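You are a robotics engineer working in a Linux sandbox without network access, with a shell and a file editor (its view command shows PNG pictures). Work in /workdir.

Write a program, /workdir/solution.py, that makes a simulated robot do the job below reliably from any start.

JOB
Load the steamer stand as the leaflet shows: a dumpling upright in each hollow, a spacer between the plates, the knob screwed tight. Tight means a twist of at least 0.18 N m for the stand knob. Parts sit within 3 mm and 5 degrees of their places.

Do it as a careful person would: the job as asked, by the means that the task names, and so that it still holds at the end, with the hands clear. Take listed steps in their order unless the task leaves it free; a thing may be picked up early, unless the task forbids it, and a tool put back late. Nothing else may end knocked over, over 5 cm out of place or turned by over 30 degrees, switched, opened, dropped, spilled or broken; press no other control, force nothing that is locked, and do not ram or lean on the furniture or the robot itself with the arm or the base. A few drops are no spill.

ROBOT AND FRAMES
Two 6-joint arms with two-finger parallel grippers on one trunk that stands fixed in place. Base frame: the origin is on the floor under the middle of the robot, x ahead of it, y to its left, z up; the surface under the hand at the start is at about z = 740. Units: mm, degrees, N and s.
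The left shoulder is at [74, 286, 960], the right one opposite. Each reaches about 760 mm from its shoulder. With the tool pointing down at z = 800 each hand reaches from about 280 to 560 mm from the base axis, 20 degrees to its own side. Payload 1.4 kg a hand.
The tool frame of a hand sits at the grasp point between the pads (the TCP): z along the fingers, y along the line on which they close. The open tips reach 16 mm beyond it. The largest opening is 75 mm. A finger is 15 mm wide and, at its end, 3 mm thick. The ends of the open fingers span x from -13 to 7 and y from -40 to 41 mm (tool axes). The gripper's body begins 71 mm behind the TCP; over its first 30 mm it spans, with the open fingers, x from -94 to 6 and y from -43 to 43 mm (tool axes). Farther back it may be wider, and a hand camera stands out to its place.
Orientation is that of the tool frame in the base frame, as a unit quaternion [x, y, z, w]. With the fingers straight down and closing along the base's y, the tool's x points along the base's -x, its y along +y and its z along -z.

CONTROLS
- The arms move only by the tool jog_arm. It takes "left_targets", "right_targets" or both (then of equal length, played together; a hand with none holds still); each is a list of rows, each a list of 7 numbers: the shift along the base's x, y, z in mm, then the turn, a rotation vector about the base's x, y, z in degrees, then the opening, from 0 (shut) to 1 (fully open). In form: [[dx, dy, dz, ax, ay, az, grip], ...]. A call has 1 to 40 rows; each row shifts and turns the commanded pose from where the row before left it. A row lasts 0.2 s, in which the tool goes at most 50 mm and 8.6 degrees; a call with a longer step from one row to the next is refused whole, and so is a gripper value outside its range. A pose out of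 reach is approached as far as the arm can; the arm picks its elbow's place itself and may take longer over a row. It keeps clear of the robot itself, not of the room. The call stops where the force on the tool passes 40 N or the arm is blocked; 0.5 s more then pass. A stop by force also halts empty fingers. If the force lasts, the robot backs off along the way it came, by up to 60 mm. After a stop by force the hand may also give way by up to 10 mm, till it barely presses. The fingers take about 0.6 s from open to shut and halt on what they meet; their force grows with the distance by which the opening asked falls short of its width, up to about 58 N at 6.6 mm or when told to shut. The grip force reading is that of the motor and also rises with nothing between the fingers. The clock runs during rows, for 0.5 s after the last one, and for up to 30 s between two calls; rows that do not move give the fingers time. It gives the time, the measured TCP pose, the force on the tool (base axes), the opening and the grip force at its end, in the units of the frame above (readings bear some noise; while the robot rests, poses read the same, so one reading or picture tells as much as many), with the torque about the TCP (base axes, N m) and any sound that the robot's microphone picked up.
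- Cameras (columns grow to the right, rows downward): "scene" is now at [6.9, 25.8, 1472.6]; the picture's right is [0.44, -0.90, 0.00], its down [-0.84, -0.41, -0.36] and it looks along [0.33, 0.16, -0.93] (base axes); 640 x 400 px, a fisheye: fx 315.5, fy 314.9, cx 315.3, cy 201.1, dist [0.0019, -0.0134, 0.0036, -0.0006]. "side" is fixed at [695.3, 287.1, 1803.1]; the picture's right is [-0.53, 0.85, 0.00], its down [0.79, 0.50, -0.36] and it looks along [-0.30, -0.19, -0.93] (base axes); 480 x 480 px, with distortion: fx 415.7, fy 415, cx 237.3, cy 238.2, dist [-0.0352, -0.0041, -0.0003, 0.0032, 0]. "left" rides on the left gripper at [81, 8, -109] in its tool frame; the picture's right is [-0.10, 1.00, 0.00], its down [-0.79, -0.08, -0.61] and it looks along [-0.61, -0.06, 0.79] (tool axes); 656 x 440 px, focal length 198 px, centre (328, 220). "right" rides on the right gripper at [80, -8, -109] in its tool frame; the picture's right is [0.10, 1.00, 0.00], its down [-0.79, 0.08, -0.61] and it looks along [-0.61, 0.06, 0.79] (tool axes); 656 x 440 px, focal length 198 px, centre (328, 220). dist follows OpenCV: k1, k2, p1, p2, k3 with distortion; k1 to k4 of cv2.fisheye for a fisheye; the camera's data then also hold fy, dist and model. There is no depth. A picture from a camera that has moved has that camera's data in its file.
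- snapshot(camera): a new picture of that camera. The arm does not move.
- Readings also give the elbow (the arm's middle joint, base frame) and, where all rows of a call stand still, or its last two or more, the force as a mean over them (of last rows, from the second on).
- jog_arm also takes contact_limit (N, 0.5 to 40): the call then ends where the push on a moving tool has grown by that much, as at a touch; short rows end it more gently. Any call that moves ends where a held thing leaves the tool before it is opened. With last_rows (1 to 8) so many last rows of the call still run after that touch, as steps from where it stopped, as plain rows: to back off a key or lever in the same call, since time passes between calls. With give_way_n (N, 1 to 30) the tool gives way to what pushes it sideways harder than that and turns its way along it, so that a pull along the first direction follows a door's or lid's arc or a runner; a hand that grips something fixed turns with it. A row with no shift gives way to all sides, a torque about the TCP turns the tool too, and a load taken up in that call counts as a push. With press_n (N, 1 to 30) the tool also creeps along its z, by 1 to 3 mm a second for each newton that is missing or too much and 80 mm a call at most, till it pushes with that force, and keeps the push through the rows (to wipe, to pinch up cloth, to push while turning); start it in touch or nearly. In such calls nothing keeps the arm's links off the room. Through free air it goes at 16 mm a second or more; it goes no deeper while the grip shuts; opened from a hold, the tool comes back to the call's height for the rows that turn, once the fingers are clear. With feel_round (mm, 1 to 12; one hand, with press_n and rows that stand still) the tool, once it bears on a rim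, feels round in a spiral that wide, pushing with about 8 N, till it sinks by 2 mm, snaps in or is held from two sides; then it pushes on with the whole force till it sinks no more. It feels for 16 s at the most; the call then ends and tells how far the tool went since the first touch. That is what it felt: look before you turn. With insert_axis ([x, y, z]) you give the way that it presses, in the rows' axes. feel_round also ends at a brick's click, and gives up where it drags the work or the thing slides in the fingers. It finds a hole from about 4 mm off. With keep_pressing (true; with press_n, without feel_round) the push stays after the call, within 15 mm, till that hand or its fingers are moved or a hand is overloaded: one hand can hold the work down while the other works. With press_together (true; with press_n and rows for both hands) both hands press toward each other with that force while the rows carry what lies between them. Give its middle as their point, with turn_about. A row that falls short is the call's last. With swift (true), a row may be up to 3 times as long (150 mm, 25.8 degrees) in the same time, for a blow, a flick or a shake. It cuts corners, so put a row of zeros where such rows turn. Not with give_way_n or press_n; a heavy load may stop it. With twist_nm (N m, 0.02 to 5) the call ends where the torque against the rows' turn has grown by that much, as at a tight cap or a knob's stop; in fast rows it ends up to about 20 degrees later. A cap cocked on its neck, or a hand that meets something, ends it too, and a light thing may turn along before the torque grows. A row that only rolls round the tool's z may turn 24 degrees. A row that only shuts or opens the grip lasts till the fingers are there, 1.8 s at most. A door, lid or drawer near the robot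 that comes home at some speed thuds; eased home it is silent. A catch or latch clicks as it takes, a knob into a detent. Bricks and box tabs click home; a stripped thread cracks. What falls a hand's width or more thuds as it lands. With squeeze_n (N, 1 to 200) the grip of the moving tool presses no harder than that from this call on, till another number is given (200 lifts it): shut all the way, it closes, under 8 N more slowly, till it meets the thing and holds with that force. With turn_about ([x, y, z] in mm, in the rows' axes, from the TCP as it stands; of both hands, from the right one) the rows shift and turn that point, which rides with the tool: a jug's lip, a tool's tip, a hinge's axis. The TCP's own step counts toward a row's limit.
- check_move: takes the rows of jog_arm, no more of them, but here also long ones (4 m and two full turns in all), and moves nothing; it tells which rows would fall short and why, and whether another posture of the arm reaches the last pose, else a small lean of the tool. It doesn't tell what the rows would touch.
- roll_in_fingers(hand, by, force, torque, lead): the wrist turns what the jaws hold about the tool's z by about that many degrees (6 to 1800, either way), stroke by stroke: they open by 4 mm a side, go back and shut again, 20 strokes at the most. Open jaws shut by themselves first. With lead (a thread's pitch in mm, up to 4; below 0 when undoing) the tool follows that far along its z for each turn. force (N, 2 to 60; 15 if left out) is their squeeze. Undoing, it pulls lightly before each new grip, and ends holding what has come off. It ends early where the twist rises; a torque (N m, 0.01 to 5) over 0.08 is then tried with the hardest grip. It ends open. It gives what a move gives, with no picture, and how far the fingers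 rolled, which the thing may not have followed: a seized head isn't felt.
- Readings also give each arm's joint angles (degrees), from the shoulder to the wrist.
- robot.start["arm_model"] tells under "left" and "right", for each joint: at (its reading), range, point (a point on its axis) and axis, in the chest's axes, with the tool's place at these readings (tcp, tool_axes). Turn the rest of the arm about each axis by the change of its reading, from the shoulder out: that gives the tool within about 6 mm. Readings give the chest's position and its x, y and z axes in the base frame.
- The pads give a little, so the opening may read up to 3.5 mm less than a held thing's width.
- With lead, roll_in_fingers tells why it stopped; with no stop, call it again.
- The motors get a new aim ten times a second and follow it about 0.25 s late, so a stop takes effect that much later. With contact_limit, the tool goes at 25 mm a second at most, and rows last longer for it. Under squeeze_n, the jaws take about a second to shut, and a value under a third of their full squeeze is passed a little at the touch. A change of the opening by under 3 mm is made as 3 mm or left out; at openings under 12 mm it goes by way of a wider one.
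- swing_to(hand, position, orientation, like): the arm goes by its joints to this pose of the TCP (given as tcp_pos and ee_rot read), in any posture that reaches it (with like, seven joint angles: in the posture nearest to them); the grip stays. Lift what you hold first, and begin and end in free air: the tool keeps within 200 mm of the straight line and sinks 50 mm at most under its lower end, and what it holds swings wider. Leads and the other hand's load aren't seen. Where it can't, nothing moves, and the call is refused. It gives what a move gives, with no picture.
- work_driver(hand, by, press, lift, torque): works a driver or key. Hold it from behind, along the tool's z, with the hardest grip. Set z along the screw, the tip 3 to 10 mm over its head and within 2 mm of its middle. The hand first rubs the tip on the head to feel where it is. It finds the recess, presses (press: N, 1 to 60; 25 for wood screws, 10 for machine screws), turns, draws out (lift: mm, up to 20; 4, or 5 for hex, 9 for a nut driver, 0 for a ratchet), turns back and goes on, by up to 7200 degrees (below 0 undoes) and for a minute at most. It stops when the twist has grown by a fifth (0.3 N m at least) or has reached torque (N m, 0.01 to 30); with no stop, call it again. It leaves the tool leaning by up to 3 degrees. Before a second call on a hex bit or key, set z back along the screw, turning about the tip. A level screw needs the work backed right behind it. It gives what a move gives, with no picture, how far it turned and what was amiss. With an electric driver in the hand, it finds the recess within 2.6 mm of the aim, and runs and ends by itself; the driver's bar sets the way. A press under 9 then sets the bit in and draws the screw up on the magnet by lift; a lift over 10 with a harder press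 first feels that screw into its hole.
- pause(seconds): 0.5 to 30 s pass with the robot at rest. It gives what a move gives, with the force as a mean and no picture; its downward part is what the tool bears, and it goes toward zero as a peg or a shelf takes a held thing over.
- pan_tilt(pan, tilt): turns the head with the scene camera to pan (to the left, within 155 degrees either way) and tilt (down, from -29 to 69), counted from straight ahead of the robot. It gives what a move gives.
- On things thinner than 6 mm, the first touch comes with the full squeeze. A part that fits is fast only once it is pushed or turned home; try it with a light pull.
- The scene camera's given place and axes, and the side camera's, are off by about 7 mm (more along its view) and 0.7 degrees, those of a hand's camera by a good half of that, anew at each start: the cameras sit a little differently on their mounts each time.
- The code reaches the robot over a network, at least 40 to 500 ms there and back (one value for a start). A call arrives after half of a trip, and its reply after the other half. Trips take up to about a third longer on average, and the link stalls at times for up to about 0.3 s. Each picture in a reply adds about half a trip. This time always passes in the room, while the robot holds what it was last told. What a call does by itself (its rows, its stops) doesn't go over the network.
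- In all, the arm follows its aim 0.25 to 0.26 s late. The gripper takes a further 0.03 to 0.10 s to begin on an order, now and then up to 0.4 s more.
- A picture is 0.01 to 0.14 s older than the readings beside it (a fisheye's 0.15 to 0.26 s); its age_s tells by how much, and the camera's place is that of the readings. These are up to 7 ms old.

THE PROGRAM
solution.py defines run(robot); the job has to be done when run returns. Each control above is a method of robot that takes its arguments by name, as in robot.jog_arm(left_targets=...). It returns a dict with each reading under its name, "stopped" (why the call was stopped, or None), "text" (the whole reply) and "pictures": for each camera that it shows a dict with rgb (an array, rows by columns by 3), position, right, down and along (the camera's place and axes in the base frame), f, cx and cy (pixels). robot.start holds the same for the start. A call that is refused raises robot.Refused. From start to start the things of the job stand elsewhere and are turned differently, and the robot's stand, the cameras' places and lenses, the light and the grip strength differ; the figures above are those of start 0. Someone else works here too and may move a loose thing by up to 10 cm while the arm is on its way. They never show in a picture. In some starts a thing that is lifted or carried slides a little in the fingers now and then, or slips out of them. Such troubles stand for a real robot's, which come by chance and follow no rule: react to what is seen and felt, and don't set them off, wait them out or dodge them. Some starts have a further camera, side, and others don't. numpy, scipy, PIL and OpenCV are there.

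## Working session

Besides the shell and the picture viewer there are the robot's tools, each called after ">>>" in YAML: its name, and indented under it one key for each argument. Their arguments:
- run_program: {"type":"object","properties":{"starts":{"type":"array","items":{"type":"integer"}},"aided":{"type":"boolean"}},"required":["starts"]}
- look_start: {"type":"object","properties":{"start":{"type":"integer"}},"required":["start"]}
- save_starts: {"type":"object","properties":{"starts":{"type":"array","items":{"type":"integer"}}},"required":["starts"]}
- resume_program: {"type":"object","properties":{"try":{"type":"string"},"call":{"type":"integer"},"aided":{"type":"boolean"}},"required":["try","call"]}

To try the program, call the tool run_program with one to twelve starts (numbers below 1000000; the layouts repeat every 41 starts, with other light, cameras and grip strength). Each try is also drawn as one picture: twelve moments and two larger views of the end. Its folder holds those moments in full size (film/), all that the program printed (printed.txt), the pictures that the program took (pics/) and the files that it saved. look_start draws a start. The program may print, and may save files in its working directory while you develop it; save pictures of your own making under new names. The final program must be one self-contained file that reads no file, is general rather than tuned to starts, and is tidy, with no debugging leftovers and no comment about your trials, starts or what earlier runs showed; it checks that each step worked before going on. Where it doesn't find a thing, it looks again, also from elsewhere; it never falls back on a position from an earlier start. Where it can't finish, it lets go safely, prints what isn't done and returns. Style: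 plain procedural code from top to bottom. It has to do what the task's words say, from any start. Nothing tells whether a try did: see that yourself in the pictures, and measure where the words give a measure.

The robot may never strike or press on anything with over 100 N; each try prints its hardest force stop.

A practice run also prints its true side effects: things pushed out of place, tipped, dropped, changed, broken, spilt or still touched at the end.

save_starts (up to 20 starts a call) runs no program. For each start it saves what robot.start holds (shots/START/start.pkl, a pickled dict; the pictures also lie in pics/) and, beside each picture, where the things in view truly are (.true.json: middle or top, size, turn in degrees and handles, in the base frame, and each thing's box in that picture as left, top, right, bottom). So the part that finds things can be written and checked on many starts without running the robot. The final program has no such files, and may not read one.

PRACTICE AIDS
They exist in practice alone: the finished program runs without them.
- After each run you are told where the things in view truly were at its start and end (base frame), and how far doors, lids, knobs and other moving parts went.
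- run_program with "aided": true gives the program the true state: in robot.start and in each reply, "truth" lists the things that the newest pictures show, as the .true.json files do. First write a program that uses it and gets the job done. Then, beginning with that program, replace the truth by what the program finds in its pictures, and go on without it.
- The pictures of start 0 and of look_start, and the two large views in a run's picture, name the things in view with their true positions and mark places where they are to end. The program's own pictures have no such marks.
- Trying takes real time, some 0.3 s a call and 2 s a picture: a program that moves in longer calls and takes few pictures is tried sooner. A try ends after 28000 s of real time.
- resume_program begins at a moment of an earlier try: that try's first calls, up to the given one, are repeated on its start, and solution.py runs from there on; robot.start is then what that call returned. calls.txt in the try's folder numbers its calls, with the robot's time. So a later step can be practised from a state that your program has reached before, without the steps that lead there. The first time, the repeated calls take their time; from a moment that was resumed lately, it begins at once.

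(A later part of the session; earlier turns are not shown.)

```bash
cd /workdir; cat src/p1_kin.py src/p2_motion.py
```

```text
"""Load the dumpling steamer: plate, four dumplings, spacer, ... and the knob on top.

The joint readings are several degrees off, so the program first calibrates both arms against the
mottled table top, and works in the table's frame from then on. Lengths are mm, angles degrees.
"""
from contextlib import suppress
from functools import cache
from itertools import chain, islice, product

import cv2
import numpy as np
from scipy.ndimage import gaussian_filter, map_coordinates, minimum_filter1d
from scipy.optimize import least_squares
from scipy.sparse.csgraph import dijkstra
from scipy.spatial import cKDTree
from scipy.spatial.transform import Rotation

TABLE = 740.0
UP = np.array([0.0, 0.0, 1.0])
HANDS = ("left", "right")


class Record:
    """A plain bundle of named values."""

    def __init__(self, **values):
        vars(self).update(values)


class Trouble(Exception):
    """A step did not work out."""


class NoWay(Trouble):
    """A pose cannot be reached from here; nothing has moved."""


W = Record()  # everything that is known about the robot and the scene; filled in by run()


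# ---------------------------------------------------------------- geometry

def turn(vector):
    """Rotation matrices for rotation vectors."""
    return Rotation.from_rotvec(np.radians(vector)).as_matrix()


def turn_of(matrix):
    """Rotation vectors for rotation matrices."""
    return np.degrees(Rotation.from_matrix(matrix).as_rotvec())


def about(axis, angle):
    """Rotation matrices about the x, y or z axis (0, 1, 2), for any array of angles."""
    angle = np.radians(angle)
    i, j = (axis + 1) % 3, (axis + 2) % 3
    m = np.zeros(np.shape(angle) + (3, 3))
    m[..., axis, axis] = 1
    m[..., i, i] = m[..., j, j] = np.cos(angle)
    m[..., j, i] = np.sin(angle)
    m[..., i, j] = -np.sin(angle)
    return m


def length(v):
    return np.linalg.norm(v, axis=-1)


def unit(v):
    return v / np.maximum(length(v), 1e-9)[..., None]


def wrap(angle, period=360.0):
    return (angle + period / 2) % period - period / 2


def bearing(v):
    return np.degrees(np.arctan2(v[..., 1], v[..., 0]))


def toward(angle):
    """Level unit vectors for bearings."""
    return about(2, angle)[..., 0]


def at_height(p, z):
    return np.array([p[0], p[1], z], float)


def attitude(heading, tilt):
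    """Tool axes with the jaws closing level and the fingers leaning by tilt toward heading."""
    return about(2, heading) @ about(1, -np.asarray(tilt, float)) @ np.diag([-1.0, 1.0, -1.0])


def upright(axis):
    """The smallest rotation that sets this axis vertical."""
    normal = np.cross(axis, UP)
    return turn(unit(normal) * np.degrees(np.arctan2(length(normal), axis[2])))


# ---------------------------------------------------------------- the arms' kinematics

JOINTS = [0, 1, 3, 4, 5, 6]  # the six real joints among the seven readings
LEVEL_TOOL = np.array([[0.0, 0, 1], [0, 1, 0], [-1, 0, 0]])
WRIST_TO_TCP = np.array([44.05, 0.0, 166.35])
SHOULDER_OUT, UPPER_ARM, FOREARM, ELBOW_DROP, WRIST_LINK = 20.0, 264.0, 245.0, 60.0, 74.0
STRAIGHT = np.degrees(np.arctan2(ELBOW_DROP, FOREARM))  # the elbow's reading when the arm is stretched
FOLDING = np.array([0, -0.49, 1, -0.51, 0, 0])  # the joints' shares in drawing the wrist straight in

# How far each joint trails its command, as (expected value, spread): by friction, by friction per
# N m, by a steady offset, per N m of the arm's weight and per N m of a held weight.
TRAILING = np.array([
    [0.3, 0.2, 0.3, 0.45, 0.58, 0.58], [0.08, 0.1, 0.1, 0.12, 0.1, 0.1],
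    [0, 0.115, 0.09, 0.4, 0, 0], [0, 0.02, 0.02, 0.15, 0.2, 0],
    [0, 0, 0, 0, 0, 0], [0.08, 0.3, 0.3, 0.15, 0.1, 0.1],
    [0, 0, 0, 0, 0, 0], [0, 0.04, 0.05, 0.3, 0.3, 0],
    [0, -0.53, -0.53, -4.2, -4.2, -4.2], [0, 0, 0, 0, 0, 0]]).reshape(5, 2, 6)

# Arm errors as (expected value, spread): joint zeros, sag per N m, play with the load, play with
# the motion, the camera's shift and turn on its mount, and the shift and lean of the arm's foot.
ERRORS = np.array([
    [0, 0, 0, 0, 0, 0], [0.6, 0.6, 0.8, 3.5, 2.0, 2.5],
    [0, 0.06, -0.05, 0.45, 0.1, 0], [0, 0.03, 0.06, 0.3, 0.3, 0],
    [0, 0, 0, 0.15, 0.05, 0], [0, 0, 0, 0.15, 0.08, 0.2],
    [-0.14, -0.07, -0.02, -0.03, -0.09, -0.05], [0.03, 0.03, 0.03, 0.03, 0.03, 0.03],
    [0, 0, 0, 0, 0, 0], [3.5, 3.5, 5.0, 0.35, 0.35, 0.35],
    [0, 0, 0, 0, 0, 0], [15, 10, 8, 0.1, 0.1, 0]]).reshape(6, 2, 6)
STAND_LEAN_SPREAD = np.array([1.0, 1.0, 6.0])  # the robot's lean about x and y, and its height


def forward(arm, q):
    """TCP, tool axes and the points elbow, wrist pitch and wrist centre for joint angles."""
    side = arm.side
    swing = about(2, -side * q[..., 0])
    fore = q[..., 1] + q[..., 2] - 90
    link = swing @ about(1, fore + q[..., 3])
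    axes = link @ about(2, side * (q[..., 4] - 90)) @ about(0, -side * q[..., 5]) @ LEVEL_TOOL
    elbow = arm.foot + SHOULDER_OUT * swing[..., 0] + UPPER_ARM * (swing @ about(1, q[..., 1]))[..., 2]
    pitch = elbow + swing @ about(1, fore) @ np.array([FOREARM, 0, ELBOW_DROP])
    wrist = pitch + WRIST_LINK * link[..., 0]
    return wrist + axes @ WRIST_TO_TCP, axes, (elbow, pitch, wrist)


def inverse(arm, place, axes):
    """Joint angles for a tool pose; the elbow's angle comes out negative where it is too far."""
    wrist = place - axes @ WRIST_TO_TCP - arm.foot
    swing = bearing(wrist)
    m = about(2, -swing) @ axes @ LEVEL_TOOL.T
    pitch = np.arctan2(-m[..., 2, 0], m[..., 0, 0])
    out = length(wrist[..., :2]) - SHOULDER_OUT - WRIST_LINK * np.cos(pitch)
    rise = wrist[..., 2] + WRIST_LINK * np.sin(pitch)
    fore = np.hypot(FOREARM, ELBOW_DROP)
    cosine = (out ** 2 + rise ** 2 - UPPER_ARM ** 2 - fore ** 2) / (2 * UPPER_ARM * fore)
    bend = np.arccos(np.clip(cosine, -1, 1))
    q2 = np.degrees(np.arctan2(out, rise) - np.arctan2(fore * np.sin(bend), UPPER_ARM + fore * np.cos(bend)))
    q3 = np.degrees(bend) + STRAIGHT
    q4 = np.degrees(pitch) - q2 - q3 + 90
    q5 = 90 + arm.side * np.degrees(np.arcsin(np.clip(m[..., 1, 0], -1, 1)))
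    q6 = -arm.side * np.degrees(np.arctan2(-m[..., 1, 2], m[..., 1, 1]))
    q3 = np.where(cosine > 1, -100 * (cosine - 1), q3)
    return np.stack([-arm.side * swing, q2, q3, q4, q5, q6], -1)


def gravity_torques(arm, q):
    """Rough torques about each joint, in N m: of the arm's own weight, and of what the hand bears."""
    place, axes, (elbow, pitch, wrist) = forward(arm, q)
    swing = about(2, -arm.side * q[..., 0])
    shoulder = arm.foot + SHOULDER_OUT * swing[..., 0]
    across = swing[..., 1]
    masses = [(1.3, (shoulder + elbow) / 2), (1.0, (elbow + pitch) / 2), (0.45, wrist),
              (0.4, place + axes @ [-44, 0, -190]), (0.7, place + axes @ [-42, 0, -100])]
    pivots = [(shoulder, across), (elbow, across), (pitch, across),
              (wrist, arm.side * np.cross(unit(wrist - pitch), across)), (wrist, -arm.side * axes[..., 2])]
    own, borne = np.zeros((2,) + q.shape)
    for n, (point, axis) in enumerate(pivots):
        lever = np.cross(-9.81e-3 * UP, axis)
        own[..., n + 1] = sum(kg * ((middle - point) * lever).sum(-1) for kg, middle in masses[n:])
        borne[..., n + 1] = arm.bears * ((place - point) * lever).sum(-1)
    return own, borne


def joint_error(errors, torque, way):
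    return errors[0] + errors[1] * torque + errors[2] * np.tanh(torque / 0.03) + errors[3] * way


def least_bend(arm, errors, q):
    """The elbow's bend at which the arm reaches farthest.

    The shift in the readings is made up by the joints, which falls short as the elbow straightens.
    """
    rise = np.radians(q[..., 1] - FOLDING[1] * (q[..., 2] - STRAIGHT))
    outward = toward(-arm.side * q[..., 0]) @ errors[5, :3] * np.sin(rise)
    return np.degrees(np.sqrt(abs(outward) * (1 / UPPER_ARM + 1 / FOREARM))) + 1e-3


def real_angles(arm, errors, q, torque, way):
    q = q + joint_error(errors, torque, way)
    least = least_bend(arm, errors, q)
    bend = np.maximum(q[..., 2] - STRAIGHT, least)
    return q + (np.hypot(bend, least ** 2 / bend) - bend)[..., None] * FOLDING


def mounting(arm, errors, lean):
    """Rotation and shift that carry the arm's nominal frame into the table's."""
    rotation = turn(errors[5, 3:] + [lean[0], lean[1], 0])
    return rotation, arm.foot - rotation @ arm.foot + errors[5, :3] + [0, 0, lean[2] + np.radians(lean[0]) * arm.foot[1]]


def true_pose(arm, q, way=0.0):
    """Where the tool really is at these motor angles, reached moving this way."""
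    place, axes, _ = forward(arm, real_angles(arm, arm.errors, q, sum(gravity_torques(arm, q)), way))
    rotation, shift = mounting(arm, arm.errors, W.lean)
    return place @ rotation.T + shift + arm.drift, rotation @ axes


def motor_angles(arm, place, axes, way=0.0):
    """Motor angles that really bring the tool to a pose."""
    rotation, shift = mounting(arm, arm.errors, W.lean)
    q = inverse(arm, (place - shift - arm.drift) @ rotation, rotation.T @ axes)
    bend, least = np.maximum(q[..., 2] - STRAIGHT, 0), least_bend(arm, arm.errors, q)
    q = q - (bend - np.sqrt(bend ** 2 / 2 + np.sqrt(np.maximum(bend ** 4 / 4 - least ** 4, 0))))[..., None] * FOLDING
    return q - joint_error(arm.errors, sum(gravity_torques(arm, q - arm.errors[0])), way)


def spare_angle(arm, q):
    """How far the joints are from the nearest end of their range; each mm of reach that is left counts as a degree."""
    bend, least = q[..., 2] - STRAIGHT, np.maximum(1.15 * least_bend(arm, arm.errors, q), 8)
    stretch = np.radians(1) ** 2 / 2 / (1 / UPPER_ARM + 1 / FOREARM) * (bend * abs(bend) - least ** 2)
    return np.minimum(np.minimum(q - arm.low, arm.high - q).min(-1), stretch)


# ---------------------------------------------------------------- moving

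JAW_SPAN, FULL_SQUEEZE, ROW_TIME = 75.0, 200, 0.2
WEIGHT = {"stand": 0.33, "plate": 0.22, "spacer": 0.06, "knob": 0.02, "dumpling": 0.03}
PARKED = np.array([-60.0, -15, 100, 65, 90, 0])


def new_arm(name, start):
    side = 1 if name == "left" else -1
    model = start["arm_model"][name]
    low, high = np.array(model["range"], float)[JOINTS].T
    arm = Record(name=name, side=side, low=low, high=high, errors=ERRORS[:, 0].copy(),
                 foot=np.array([60.0, 300.0 * side, 960.0]), drift=np.zeros(3), way=np.zeros(6),
                 q=None, opening=JAW_SPAN, shut=False, squeeze=FULL_SQUEEZE, load=None, bears=0.0, slips=0, view=None,
                 trailing=TRAILING[:, 0].T.copy(), trailing_doubt=TRAILING[:, 1].T[:, :, None] ** 2 * np.eye(5))
    read_arm(arm, start)
    arm.aim = arm.q.copy()
    picture = start["pictures"][name]
    place, axes, _ = forward(arm, arm.q)
    arm.lens = axes.T @ (np.array(picture["position"]) - place)
    arm.lens_axes = axes.T @ camera_axes(picture)
    return arm


def read_arm(arm, reply):
    axes = Rotation.from_quat(reply[arm.name + "_ee_rot"]).as_matrix()
    q = inverse(arm, np.array(reply[arm.name + "_tcp_pos"]), axes)
    if arm.q is not None:
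        arm.way = np.clip(arm.way + (q - arm.q) / 0.15 * (abs(q - arm.q) > 0.12), -1, 1)
    arm.q, arm.time = q, reply["time"]
    arm.width, arm.pinch = reply[arm.name + "_width"], reply[arm.name + "_finger_force"]
    arm.force = np.array(reply[arm.name + "_contact_force"])
    arm.torque = np.array(reply[arm.name + "_torque"])


def tool_pose(arm):
    return true_pose(arm, arm.q, arm.way)


def rows_for(arm, aims):
    """Rows of jog_arm and the command that they end on. The robot rounds them, so each makes up for the one before."""
    rows, (place, axes, _) = [], forward(arm, arm.aim)
    for goal, goal_axes in zip(*forward(arm, np.array(aims))[:2]):
        shift, spin = (goal - place).round(1), turn_of(goal_axes @ axes.T).round(2)
        place, axes = place + shift, turn(spin) @ axes
        rows.append([*shift.tolist(), *spin.tolist(), float(arm.opening / JAW_SPAN)])
    return rows, inverse(arm, place, axes)


def send(arm, aims, **options):
    """Play a list of commanded joint angles. Says whether the command stands: a stop makes the measured poses the commanded ones."""
    while len(aims):
        aims = within_row_limits(arm, aims)
        (rows, aim), aims = rows_for(arm, aims[:40]), aims[40:]
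        try:
            reply = W.robot.jog_arm(**{arm.name + "_targets": rows}, **options)
        except W.robot.Refused as refusal:
            raise Trouble(f"a move of the {arm.name} arm was refused: {refusal}")
        arm.aim, stop = aim, reply["stopped"] or ""
        for each in W.arms.values():
            read_arm(each, reply)
            each.aim = each.q if stop else each.aim
        # A stretched arm trails its command so far that it can count as blocked when it has arrived.
        trails = "blocked" in stop and f"row {len(rows)} " in stop and length(arm.force) < 8
        if stop and not trails:
            arm.slips += "left the tool" in stop
            raise Trouble(f"the {arm.name} arm stopped short: {stop}")
        if "out of reach" in reply["text"]:
            arm.aim = arm.q
            with suppress(W.robot.Refused):  # rows count from the commanded pose, so that has to be known again
                W.robot.swing_to(hand=arm.name, position=reply[arm.name + "_tcp_pos"],
                                 orientation=reply[arm.name + "_ee_rot"], like=np.insert(arm.q, 2, 0).tolist())
            raise Trouble(f"the {arm.name} arm has come to the end of its reach")
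        if "leant on" in reply["text"]:
            raise Trouble(f"the {arm.name} arm has brushed against something")
    return not stop


def trailing_terms(arm, q, way):
    own, borne = gravity_torques(arm, q)
    return np.stack([way + 0 * own, way * abs(own + borne), 1 + 0 * own, own, borne], -1)


def trailing(arm, q, way):
    """How far the command has to lead the joints while they move this way (-1 to 1)."""
    return (trailing_terms(arm, q, way) * arm.trailing).sum(-1)


def learn_trailing(arm, way):
    """Refine the model of the joints that have just moved (way is 0 for the others), unless something held them back."""
    terms = trailing_terms(arm, arm.q, way)
    gains = np.einsum("nij,nj->ni", arm.trailing_doubt, terms)
    spreads, surprises = (gains * terms).sum(1) + 0.04, arm.aim - arm.q - trailing(arm, arm.q, way)
    held_back = (way != 0) & (surprises ** 2 > 25 * spreads)
    if held_back.any(): note("HELD BACK", surprises, way)
    for n in np.flatnonzero(way * (not held_back.any())):
        arm.trailing[n] += gains[n] / spreads[n] * np.clip(surprises[n], -2 * spreads[n] ** 0.5, 2 * spreads[n] ** 0.5)
        arm.trailing_doubt[n] -= np.outer(gains[n], gains[n]) / spreads[n]
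    arm.trailing_doubt[:, 2, 2] += 0.0005 * (way != 0) + 0.005 * held_back


def follow(arm, path, pace=1.0, free=True):
    """Go along a dense path of motor angles, leading each joint by its friction."""
    path = np.vstack([arm.q, path])
    places, axes, _ = forward(arm, path)
    effort = np.maximum.reduce([length(np.diff(places, axis=0)) / 36,
                                length(turn_of(axes[1:] @ axes[:-1].transpose(0, 2, 1))) / 5.5,
                                abs(np.diff(path, axis=0)).max(1) / 9])
    progress = np.r_[0, np.cumsum(effort / pace + 1e-6)]
    count = int(np.ceil(1.2 * progress[-1])) + 1
    eased = progress[-1] * np.interp(np.arange(1, count + 1) / count, [0, 0.1, 0.8, 1], [0, 0.06, 0.88, 1])
    goals = np.stack([np.interp(eased, progress, joint) for joint in path.T], 1)
    steps = np.diff(np.vstack([arm.q, goals]), axis=0)
    middle = trailing(arm, arm.q, 0)
    way = np.clip((arm.aim - arm.q - middle) / (trailing(arm, arm.q, 1) - middle), -1, 1)
    ways = []
    for step in steps:
        way = np.clip(way + step / 0.08, -1, 1)
        ways.append(way)
    aims = np.clip(goals + trailing(arm, goals, np.array(ways)), arm.low + 0.3, arm.high - 0.3)
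    if send(arm, np.vstack([aims, aims[-1]])) and free:
        learn_trailing(arm, way * (way * steps[-3:].sum(0) > 0.7) * (abs(way) == 1))


def within_row_limits(arm, aims):
    """Split the steps that are too long for one row."""
    path = np.vstack([arm.aim, aims])
    places, axes, _ = forward(arm, path)
    parts = np.maximum(length(np.diff(places, axis=0)) / 46, length(turn_of(axes[1:] @ axes[:-1].transpose(0, 2, 1))) / 8)
    return np.vstack([np.linspace(a, b, int(n) + 2)[1:] for a, b, n in zip(path, path[1:], parts)])


def straight_line(start, goal, count):
    """Poses from one (place, axes) to another, the first left out."""
    share = np.arange(1, count + 1)[:, None] / count
    return start[0] + share * (goal[0] - start[0]), turn(share * turn_of(goal[1] @ start[1].T)) @ start[1]


def through(arm, places, axes):
    """Motor angles along a row of poses, with the gears' play on the side that each joint moves to."""
    plain = motor_angles(arm, places, axes)
    if spare_angle(arm, plain[-1]) < 0 or spare_angle(arm, plain).min() < min(spare_angle(arm, arm.q) - 1, 0):
        raise NoWay(f"the {arm.name} arm cannot reach {np.round(places[-1])}")
    way, last, path = arm.way, motor_angles(arm, *tool_pose(arm)), []
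    for q in plain:
        way = np.clip(way + (q - last) / 0.15, -1, 1)
        path.append(q - arm.errors[3] * way)
        last = q


def glide(arm, place, axes=None, pace=0.4, free=True):
    """Move the tool in a straight line."""
    now = tool_pose(arm)
    goal = (place, now[1] if axes is None else axes)
    count = int(max(length(place - now[0]) / 3, length(turn_of(goal[1] @ now[1].T)))) + 1
    follow(arm, through(arm, *straight_line(now, goal, count)), pace, free)


def come_down(arm, place, axes, within, point, onward=False):
    """Lower a point of the tool to where a pose puts it, within so many mm sideways and in height.

    The joints stick and slip. So the tool also pitches a little on its way, which keeps them all
    moving, and a miss is mended by a fresh approach rather than by a nudge. If it is to go onward,
    no joint should have to turn back for that.
    """
    outward, target = toward(bearing(place - arm.foot)), place + axes @ point
    pitched = turn(np.outer([0, 0.8, -0.8, 1.5, -1.5, 3, -3], np.cross(UP, outward))) @ axes
    starts = motor_angles(arm, target + 14 * UP - pitched @ point, pitched)
    turns = (starts - motor_angles(arm, place, axes))[:, 1:4]
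    turns = np.where(onward & (abs(turns[0]) > 0.3), turns * np.sign(turns[0]), abs(turns))
    run_up = turns.min(1) + 100 * np.minimum(spare_angle(arm, starts) - 1.5, 0)
    start, lead = pitched[np.argmax(run_up)], 0.8 * UP + 0.5 * outward
    for attempt in range(5):
        glide(arm, target + lead + 14 * UP - start @ point, start)
        glide(arm, place + lead, axes, 0.2)
        now, now_axes = tool_pose(arm)
        miss = target - now - now_axes @ point
        note("down", miss, arm.force)
        if length(miss[:2]) < within[0] + 0.15 * attempt and abs(miss[2]) < within[1] + 0.15 * attempt:
            return
        lead += np.clip(0.6 * miss, -2, 2)
    raise Trouble(f"the {arm.name} hand keeps missing its aim")


def touch_down(arm, place, axes):
    """Lower a held part till it rests on what is under it."""
    for depth in (1, 3, 5):
        glide(arm, place - depth * UP, axes, 0.1, False)
        note("touch", miss_of(arm, place, axes), arm.force)
        if tool_pose(arm)[0][2] < place[2] + 1.2:
            return
    if tool_pose(arm)[0][2] > place[2] + 3.5:
        raise Trouble(f"the {arm.load.kind} does not go all the way down")


def jaws(arm, opening, squeeze=None):
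    """Bring the jaws to a width, pressing no harder than a squeeze in N. Says whether they settled promptly.

    If they did so on dough, they are told to stay about where they are: told to shut, they would follow it as it gives way.
    """
    def hold_still(rows, **options):
        began = arm.time
        with suppress(Trouble):  # dough that gives way counts as having left the fingers
            send(arm, [at_rest] * rows, **options)
        return arm.time - began - ROW_TIME * rows

    at_rest = np.clip(arm.q + trailing(arm, arm.q, 0), arm.low + 0.3, arm.high - 0.3)
    options = {} if squeeze in (None, arm.squeeze) else {"squeeze_n": squeeze}
    delays = [hold_still(1)]
    arm.opening, arm.shut, arm.squeeze = opening, opening == 0, options.get("squeeze_n", arm.squeeze)
    for rows in (5 if arm.shut else 1, 1, 1, 1):
        before = arm.width
        delays.append(hold_still(rows, **options))
        if abs(arm.width - opening) < 1.5 or abs(arm.width - before) < 0.4:
            break
        options = {}
    prompt = delays[1] < min(delays) + 0.45
    if arm.shut and squeeze < 7 and arm.width > 22 and prompt:
        arm.opening = arm.width - 0.4
        hold_still(2)
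    arm.slips = 0
    return prompt
```

```bash
cd /workdir; cat src/p6_skills.py
```

```text
# ---------------------------------------------------------------- what is where

def in_tool(thing, tool):
    return new_thing(thing.kind, (thing.place - tool[0]) @ tool[1], tool[1].T @ thing.axes)


def in_room(load, tool):
    return new_thing(load.kind, tool[0] + tool[1] @ load.place, tool[1] @ load.axes)


def yaw_of(thing):
    return bearing(thing.axes[:, 0])


def stack(kind=None):
    """The parts that are in their places, from the bottom up."""
    return sorted((thing for thing in W.things if thing.done and kind in (None, thing.kind)), key=lambda thing: thing.place[2])


def loose(kind):
    return [thing for thing in obstacles() if thing.kind == kind and not thing.done]


def lies_on(plate, kind, place):
    return plate.kind == "plate" and kind in SMALL and length((plate.place - place)[:2]) < RADIUS["plate"]


def astray():
    """Loose parts that lie on a plate."""
    return [thing for thing in obstacles() if not thing.done and any(lies_on(other, thing.kind, thing.place) for other in obstacles())]


def fallen(thing):
    """Whether a loose part has to be stood up first; on a plate, it may lean more than can be seen."""
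    return lean_of(thing) > 20 or thing in astray()


def seat():
    """Where the next part comes to rest on the rod."""
    return W.stand.place + UP * sum(HEIGHT[thing.kind] for thing in stack() if thing.kind in ("stand", "plate", "spacer"))


def rod_top():
    return W.stand.place + HEIGHT["rod"] * UP


def hollows():
    return on_thing(stack("plate")[-1], HOLLOWS)


def empty_hollows():
    return [n for n, base in enumerate(hollows()) if all(length(thing.place - base) > 10 for thing in stack("dumpling"))]


def sits_right(dumpling, within):
    return lean_of(dumpling) < 20 and length(hollows() - dumpling.place).min() < within


def held_things(view):
    arm = W.arms.get(view.camera)
    return [in_room(arm.load, view.tool)] if arm and arm.load else []


def in_the_way(view, kind, place, but=None):
    """What may hide a part at a place or blur its outline; of a plate that it lies on, only the hub."""
    level = support_height(kind, place)
    others = [other for other in with_rod(obstacles(but)) if other.place[2] + HEIGHT[other.kind] > level]
    return [new_thing("spacer", other.place + 4 * UP) if lies_on(other, kind, place) else other for other in others] + held_things(view)


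def lose(thing):
    """Forget a part that is not where it was thought to be; it will be searched for."""
    W.things.remove(thing)
    W.lost_at = thing.place
    return thing


def spot(view, thing):
    """Refine where a loose thing is and which way up. Says whether the picture shows that."""
    others = in_the_way(view, thing.kind, waist_of(thing), thing)
    on_steel = thing.kind == "dumpling" and any(lies_on(other, thing.kind, thing.place) for other in obstacles())
    found, seen, fits = fit_outline(view, thing, SLIDING, others)
    good = (seen > 0.3 and fits > 0.6 or thing.kind == "stand" and seen > 0.12 and fits > 0.8) and not on_steel
    found, score = found if good else thing, 0
    if thing.kind == "plate" and good:
        found, score = fit_holes(view, found, SLIDING_AND_SPINNING, others)
        found, good = new_thing("plate", at_height(found.place, thing.place[2]), about(2, yaw_of(found))), score >= 8
    elif thing.kind == "dumpling" and thing.sure and lean_of(thing) > 20:
        found, score, _ = dumpling_from([sight_dumpling(view, waist_of(thing), 10)], waist_of(thing), thing.axes[:, 2])
        good = score > LIKELY - 0.07
    elif thing.kind == "dumpling":
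        standing = found if lean_of(found) < 20 else resting("dumpling", waist_of(found))
        pleated, score = fit_pleats(view, standing, square(6 if good else 9), others)
        found, good = (pleated, True) if score > PLEATED else (found, good and thing.sure and length(found.place - thing.place) < 5)
    elif thing.kind in FALLEN and not (good and thing.sure):
        found = identify(view, thing.kind, waist_of(found), others)
        good = found is not None
    note("spot", thing.kind, good, good and (found.place, found.place - thing.place, round(lean_of(found))), "%.2f %.2f %.2f" % (seen, fits, score), "doubt %.2f" % view.doubt, vs_truth(found or thing))
    if good:
        thing.place, thing.axes, thing.sure = found.place, found.axes, True
    return good


def study_dumpling(view, dumpling):
    """Find out from several sides how a dumpling lies. Says whether it is there."""
    waist, sightings, dumpling.sure = waist_of(resting("dumpling", waist_of(dumpling))) + 4 * UP, [], False
    for view in chain([view], islice(views_of(waist), 3)):
        if sightings and spot(view, dumpling):
            return True
        sightings.append(sight_dumpling(view, waist, 15))
        found, score, lead = dumpling_from(sightings, waist)
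        note("study", found.place, "%d %d %.2f %.2f" % (lean_of(found), bearing(found.axes[:, 2]), score, lead), vs_truth(found))
        if len(sightings) > 1 and (lead > 0.12 or score < LIKELY - 0.1):
            break
    if score > LIKELY:
        found = found if lean_of(found) > 35 else resting("dumpling", waist_of(found))
        dumpling.place, dumpling.axes, dumpling.sure = found.place, found.axes, True
    return dumpling.sure


def spot_or_lose(view, thing):
    """Spot a part, from other sides if something is there that this picture does not show well. Says whether this picture did."""
    if spot(view, thing):
        return True
    pixels = project(view, waist_of(thing) + square(4, 2)[None])
    if sample((view.grades["table"] + view.grades["leaf"]).astype(np.float32), pixels, 0).mean() < 0.6:
        others = islice(views_of(waist_of(thing)), 4 if thing.kind in SMALL else 1)
        if study_dumpling(view, thing) if thing.kind == "dumpling" else any(spot(other, thing) for other in others):
            return False
    W.mirages.append(lose(thing))
    raise Trouble(f"the {thing.kind} is not where it was")


def top_layer():
    """The top plate, or else the stand, and what it bears."""
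    return [thing for thing in stack() if thing.place[2] >= (stack("plate") or [W.stand])[-1].place[2]]


def spin_about_rod(things, angle):
    spin, rod = about(2, angle), W.stand.place
    for thing in things:
        thing.place, thing.axes = rod + spin @ (thing.place - rod), spin @ thing.axes


def spot_stand(view):
    """Refine where the stand is, by its top plate once it has one. Says whether that worked."""
    before, top = W.stand.place, (stack("plate") or [W.stand])[-1]
    if top is W.stand:
        found, seen, fits = fit_outline(view, top, SLIDING, obstacles(top) + held_things(view))
        good = seen > 0.45 and fits > 0.55
        found = found if length(found.place - before) > 2.5 else top
        note("stand", found.place - before, "%.2f %.2f" % (seen, fits), "doubt %.2f" % view.doubt, vs_truth(found))
    else:
        others = top_layer()[1:] + [new_thing("rod", before)] + held_things(view)
        found, holes = fit_holes(view, top, SLIDING_AND_SPINNING, others)
        good = holes >= 7
        if not good:
            found, holes = fit_holes(view, top, SLIDING_AND_SPINNING, others, 22)
            good = holes >= 10
        note("stack", found.place - top.place, "%.1f" % (yaw_of(found) - yaw_of(top)), holes, "doubt %.2f" % view.doubt, vs_truth(found))
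    if good and (view.doubt < 1.2 or length(found.place - top.place) > 6):
        spin_about_rod(top_layer(), yaw_of(found) - yaw_of(top))
        for thing in stack():
            thing.place = thing.place + (found.place - before) * [1, 1, 0]
    return good


def on_the_rod(view, kind, base):
    """The part, if the picture shows one of this kind on the rod with its base there; else None."""
    guess = new_thing(kind, base)
    if kind == "plate":
        found, holes = fit_holes(view, guess, SLIDING_AND_SPINNING, [new_thing("rod", W.stand.place)])
        guess.axes, guess.done = about(2, yaw_of(found)), holes >= 9
    else:
        core = base + 0.75 * CLOUDS[kind][::6] + HEIGHT[kind] / 8 * UP
        cover = sample(np.float32(view.grades[kind] * in_sight(view, [])), project(view, core + square(3, 1.5)[:, None]), 0).mean(1).max()
        guess.done = cover > {"spacer": 0.33, "knob": 0.92}[kind]
        note("cover %.2f" % cover)
    note("on the rod?", kind, guess.done, vs_truth(guess))
    guess.sure = True
    return guess if guess.done else None


def still_holds(arm):
    if arm.load.kind == "dumpling":
        return 22 < arm.width < 38 and arm.pinch > 0.7
    return -4.5 < arm.width - HOLDS[arm.load.kind].width < 3


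def fit_held_plate(view, plate):
    """Fit the holes of a plate that may have slid, tipped or turned in the fingers."""
    best = plate, 0
    for tip, down in product((0, 4, -4, 8, -8, 12, -12, 16, -16), (0, 4, 8)):
        guess = moved(plate, np.r_[-down * UP, tip * view.tool[1][:, 1]], view.tool[0])
        best = max(best, fit_holes(view, guess, 5 * np.eye(6), yaws=np.arange(-18, 19.0)), key=lambda fit: fit[1])
        if best[1] >= 14:
            break
    return best


def check_load(arm, view, standing=False):
    """Measure how the part sits in the fingers: where it stands as they shut, or later how far it has slid down. Says whether that worked."""
    load, held = arm.load, in_room(arm.load, view.tool)
    if not still_holds(arm):
        raise Trouble(f"the {load.kind} has left the fingers")
    across = view.tool[1][:, 1]
    along = np.cross(across, UP) if standing else UP
    if load.kind == "plate":
        found, holes = fit_held_plate(view, held)
        good = holes >= 8
        note("holes", holes)
    elif load.kind == "dumpling":
        reach = np.arange(-5, 5.1, 0.5) if standing else np.arange(-15, 5, 0.5)
        shifts = np.array([far * along + aside * across for far in reach for aside in np.arange(-1.5, 2, 0.5)])
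        found, score = fit_pleats(view, held, shifts, squash=np.eye(3) - (1 - arm.width / 36.4) * np.outer(across, across))
        good = score > PLEATED
        note("pleats %.2f" % score)
    else:
        found, seen, fits = fit_outline(view, held, np.c_[[30 * along, 5 * across], np.zeros((2, 3))])
        good = seen > 0.15 and fits > 0.5
        note("outline %.2f %.2f" % (seen, fits))
    note("in hand", load.kind, good, (found.place - held.place) @ np.array([along, across]).T, turn_of(found.axes @ held.axes.T), arm.width, arm.pinch, vs_truth(held))
    steepness = -unit(held.place - view.place)[2]
    shown = steepness > 0.35 if standing else abs(found.place - held.place)[2] > 2
    if standing and load.kind == "dumpling":  # half of what looks like a shift along the jaws is an error in the camera's height
        found.place = held.place + (found.place - held.place) * 0.5 * (steepness > 0.5)
    if good and (shown or load.kind == "plate"):
        found = in_tool(found, view.tool)
        load.place, load.axes = found.place, found.axes
    return good


# ---------------------------------------------------------------- taking and putting

SIDES = np.array([0, 180, 90, 270])


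def hover_over(arm, thing, load, heading):
    """Go over a part and look at it. Says whether it stands as the plan took it to."""
    def go_there():
        make_room_for(arm)
        jaws(arm, HOLDS[thing.kind].width + HOLDS[thing.kind].slack)
        travel(arm, place + HOVER * UP, axes)

    before, (place, axes) = new_thing(thing.kind, thing.place, thing.axes), pose_for(load, thing.place, heading)
    go_there()
    stayed = spot_or_lose(look(arm), thing)
    spin = wrap(yaw_of(thing) - yaw_of(before), 90) if thing.kind == "plate" else 0
    as_planned = length(thing.place - before.place) < 10 and thing.axes[:, 2] @ before.axes[:, 2] > 0.95 and abs(spin) < 4
    if as_planned and not stayed:
        go_there()
    return as_planned


def shut_on_dough(arm):
    """Shut the jaws from just beside a dumpling, where they meet it most gently; anew if they are slow to settle."""
    hold = HOLDS["dumpling"]
    for tries_left in (3, 2, 1, 0):
        jaws(arm, hold.width + 0.4, FULL_SQUEEZE)
        if jaws(arm, 0, hold.squeeze) or not tries_left:
            return
        note("slow jaws", arm.width, arm.pinch)
        jaws(arm, hold.width + hold.slack)


def grip(arm, thing, load):
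    """Shut the jaws on a part, which they centre between them."""
    if thing.kind == "dumpling":
        shut_on_dough(arm)
    else:
        jaws(arm, 0, HOLDS[thing.kind].squeeze)
    view = look(arm)
    arm.load = in_tool(thing, view.tool)
    note("grip", arm.load.place - load.place, arm.width, arm.pinch)
    arm.load.place[1], arm.load.tilt, arm.load.thing = load.place[1], load.tilt, thing
    if not check_load(arm, view, standing=True) and thing.kind == "spacer" and load.tilt is None and arm.width > 22.6:
        let_go(arm, thing.place).sure = False
        raise Trouble("the spacer has tipped over between the jaws")


def take(arm, thing, load, heading):
    place, axes = off_the_deck(*pose_for(load, thing.place, heading))
    come_down(arm, place, axes, (2.5, 2.2), load.place)
    grip(arm, thing, load)
    arm.bears = WEIGHT[thing.kind]
    glide(arm, place + HOVER * UP, axes, 0.3)
    check_load(arm, look(arm))


def let_go(arm, base):
    thing, hold, held = arm.load.thing, HOLDS[arm.load.kind], in_room(arm.load, tool_pose(arm))
    thing.place, thing.axes = base, about(2, yaw_of(held))
    if arm.load.tilt is not None:
        lean = FALLEN.get(thing.kind, [lean_of(held)])[0]
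        lying = 55 < lean_of(held) < (125 if thing.kind == "spacer" else 181)
        axes = about(2, bearing(held.axes[:, 2])) @ about(1, lean) if lying else np.eye(3)
        thing.place, thing.axes, thing.sure = resting(thing.kind, waist_of(held), axes).place, axes, False
    arm.load, arm.bears = None, 0.0
    jaws(arm, hold.width + hold.slack / 2)
    return thing


def lift_clear(arm, least=HOVER):
    """Lift the hand by the least height and on till it and its load are clear; straight up, if the arm reaches."""
    place, axes = tool_pose(arm)
    inward = -toward(bearing(place - arm.foot))
    places = np.array([place + up * UP + back * inward for back in (0, 25) for up in np.arange(least, 200, 10)])
    spare, gaps = clearance(arm, places, np.tile(axes, (len(places), 1, 1)), max(arm.opening, arm.width), obstacles(), arm.load)
    merits = np.where(spare > 0.5, np.minimum(gaps, 14) - length((places - place)[:, :2]), -99)
    glide(arm, places[np.argmax(merits.round(3))], axes, 0.3)


def put_down(arm, base, heading):
    """Put the part on the table or the leaf."""
    place, axes = pose_for(arm.load, base, heading)
    make_room_for(arm)
    travel(arm, place + HOVER * UP, axes)
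    check_load(arm, look(arm))
    if arm.load.kind == "dumpling":
        come_down(arm, *pose_for(arm.load, base + 2 * UP, heading), (4, 1.8), arm.load.place)
    else:
        glide(arm, *pose_for(arm.load, base + 8 * UP, heading))
        touch_down(arm, *pose_for(arm.load, base, heading))
    thing = let_go(arm, base)
    lift_clear(arm)
    spot_or_lose(look(arm), thing)


def look_at_stand(arm, place, axes):
    """Find the stand from beside a pose over it, where the load does not hide it."""
    target = on_thing(stack("plate")[-1], STEAM_HOLES) if stack("plate") else on_thing(W.stand, CLOUDS["stand"][:72:3])
    offsets = [[way, out, 0, 0, tilt] for way in range(-32, 33, 8) for out in (0, -70, 50) for tilt in (0, 15)]
    places, attitudes = node_poses(arm, as_node(arm, place, axes) + offsets)
    spare, gaps = clearance(arm, places, attitudes, arm.width, obstacles(), arm.load)
    options = []
    for n in np.flatnonzero((spare > 3) & (gaps > 12)):
        view = Record(**{**vars(arm.view), "tool": (places[n], attitudes[n]), "width": arm.width})
        view.place, view.axes = lens_pose(arm, arm.errors, *view.tool)
        share = sample(in_sight(view, held_things(view)), project(view, target)[None], 0).mean()
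        detour = length(places[n] - place) + length(places[n] - tool_pose(arm)[0])
        options.append((0.5 * detour + 3 * offsets[n][4] - 700 * min(share, 0.85), n))
    for _, n in sorted(options)[:10:3]:
        with suppress(NoWay):
            travel(arm, places[n], attitudes[n])
            view = look(arm)
            if arm.load:
                check_load(arm, view)
            if spot_stand(view):
                return
    W.stand_lost, W.lost_at = True, W.stand.place
    raise Trouble("the stand is not where it was")


def onto_rod(arm, heading):
    """Lower the held part over the rod's end; where it lands on that instead, try a little to each side."""
    def pose(up, aside=0):
        return pose_for(arm.load, rod_top() + aside + up * UP, heading)

    def depth():
        if not check_load(arm, look(arm)) and arm.load.kind == "plate":
            raise Trouble("the plate has shifted in the fingers")
        return rod_top()[2] - in_room(arm.load, tool_pose(arm)).place[2]

    look_at_stand(arm, *pose(22))
    travel(arm, *pose(22))
    depth()
    for aside in np.vstack([np.zeros(3), 2.2 * toward(heading + SIDES), 3.2 * toward(heading + SIDES + 45)]):
        come_down(arm, *pose(4, aside), (1.1, 3), arm.load.place, onward=True)
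        glide(arm, *pose(-11, aside), 0.1, False)
        entered = depth()
        note("entered %.1f" % entered, aside, miss_of(arm, *pose(-11, aside)), arm.force)
        if entered > 3.5:
            arm.load.place = arm.load.place - aside @ tool_pose(arm)[1]
            return
    raise Trouble(f"the {arm.load.kind} keeps missing the rod")


def thread_on(arm, heading, yaw=None):
    """Lower a spacer, or a plate with its hollows turned to yaw, down the rod."""
    onto_rod(arm, heading)
    base = seat()
    if yaw is not None:
        heading += wrap(yaw - yaw_of(in_room(arm.load, pose_for(arm.load, base, heading))), 90)
    glide(arm, *pose_for(arm.load, base + 6 * UP, heading), 0.25, False)
    touch_down(arm, *pose_for(arm.load, base, heading))
    thing = let_go(arm, base)
    thing.done = True
    leave_rod(arm)
    if thing.kind == "spacer" and not on_the_rod(arm.view, "spacer", base):
        lose(thing)
        raise Trouble("the spacer is not to be seen on the rod")


def leave_rod(arm):
    lift_clear(arm, max(HOVER, rod_top()[2] + 20 - tool_pose(arm)[0][2]))
    if not spot_stand(look(arm)):
        look_at_stand(arm, *tool_pose(arm))


def nest(arm, number, heading):
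    """Set a dumpling into a hollow of the top plate."""
    def pose(up):
        return off_the_deck(*pose_for(arm.load, hollows()[number] + up * UP, heading))

    travel(arm, *pose(HOVER))
    view = look(arm)
    check_load(arm, view)
    if not spot_stand(view):
        look_at_stand(arm, *pose(HOVER + 40))
        travel(arm, *pose(HOVER))
    come_down(arm, *pose(2.0), (1.4, 1.8), arm.load.place)
    dumpling = let_go(arm, hollows()[number])
    lift_clear(arm)
    view = look(arm)
    spot_stand(view)
    dumpling.place, dumpling.sure = hollows()[number], False
    spot_or_lose(view, dumpling)
    note("NESTED", dumpling.place - hollows()[number], vs_truth(dumpling))
    dumpling.done = lean_of(dumpling) < 20
    if dumpling.done and not sits_right(dumpling, 3.3):
        review(dumpling)
    if not dumpling.done:
        raise Trouble("the dumpling does not sit right in its hollow")


# ---------------------------------------------------------------- screwing

PITCH, THREAD_LENGTH, TIGHT = 1.25, 7.0, 0.38  # the twist read for tight leaves room for the joints' friction


def stroke_range(arm, load):
    """The first and last heading of the longest clockwise stroke that the arm can give the knob."""
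    headings = bearing(W.stand.place - arm.foot) + np.arange(120, -121, -5.0)
    solids = [thing for thing in obstacles() if thing.kind != "knob"]
    spare = spare_angle(arm, motor_angles(arm, *pose_for(load, seat(), headings)))
    good = (spare > 5) & np.isfinite(heading_costs(arm, load, seat(), 30, HOLDS["knob"].slack, solids, headings))
    runs = [run[good[run]] for run in np.split(np.arange(len(good)), np.flatnonzero(np.diff(good)) + 1)]
    run = max(runs, key=len)
    return (headings[run[0]], headings[run[-1]]) if len(run) else (0.0, 0.0)


def stroke(arm, first, last):
    """Turn the gripped knob, in ever smaller steps as it nears its seat. Says whether it is tight.

    The hand presses down meanwhile: only its friction on the table keeps the stand from turning along.
    """
    heading, twist = first, 0.0
    base = in_room(arm.load, tool_pose(arm)).place
    while heading > last and twist < TIGHT:
        arm.bears = -2.4 if twist > 0.13 or W.turned > 1500 else -0.8
        step = min(12 if twist > 0.13 else 28 if W.turned > 1500 else 80, heading - last)
        heading, W.turned = heading - step, W.turned + step
        glide(arm, *pose_for(arm.load, at_height(W.stand.place, base[2]), heading), 1.2 if step > 30 else 0.7, False)
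        twist = arm.torque[2]
        note("turn %d" % W.turned, in_room(arm.load, tool_pose(arm)).place - seat(), arm.force, arm.torque)
    arm.bears = 0.0
    glide(arm, *pose_for(arm.load, at_height(W.stand.place, base[2]), heading + 10 * twist), 0.7, False)
    return twist >= TIGHT


def screw_tight(arm, load):
    """Screw the knob down, stroke by stroke."""
    knob, (first, last) = stack("knob")[0], stroke_range(arm, load)

    def base():
        return seat() + max(THREAD_LENGTH - PITCH * W.turned / 360, 0) * UP

    while W.turned < 3600:
        if not arm.load:
            if not spot_stand(look(arm)):
                leave_rod(arm)
                travel(arm, *pose_for(load, base() + 30 * UP, first))
            glide(arm, *pose_for(load, base() + 2 * UP, first))
            knob.place = base()
            grip(arm, knob, load)
        tight = stroke(arm, first + wrap(bearing(tool_pose(arm)[1][:, 1]) - 90 - first), last)
        let_go(arm, base())
        jaws(arm, HOLDS["knob"].width + HOLDS["knob"].slack)
        if tight:
            break
        headings = np.linspace(last, first - 8, 60)
        follow(arm, through(arm, *pose_for(load, base() + 2 * UP, headings)), 1.4)
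    lift_clear(arm, 20)
    view = look(arm)
    spot_stand(view)
    found, seen, fits = fit_outline(view, new_thing("knob", seat()), SINKING)
    note("KNOB", found.place - seat(), "%.2f %.2f" % (seen, fits), W.turned, vs_truth(found))
    if not tight:
        raise Trouble("the knob turns without getting tight")
    if fits > 0.5 and found.place[2] > seat()[2] + 3.5:
        raise Trouble("the knob jams above the top plate")
    W.tight = True
```

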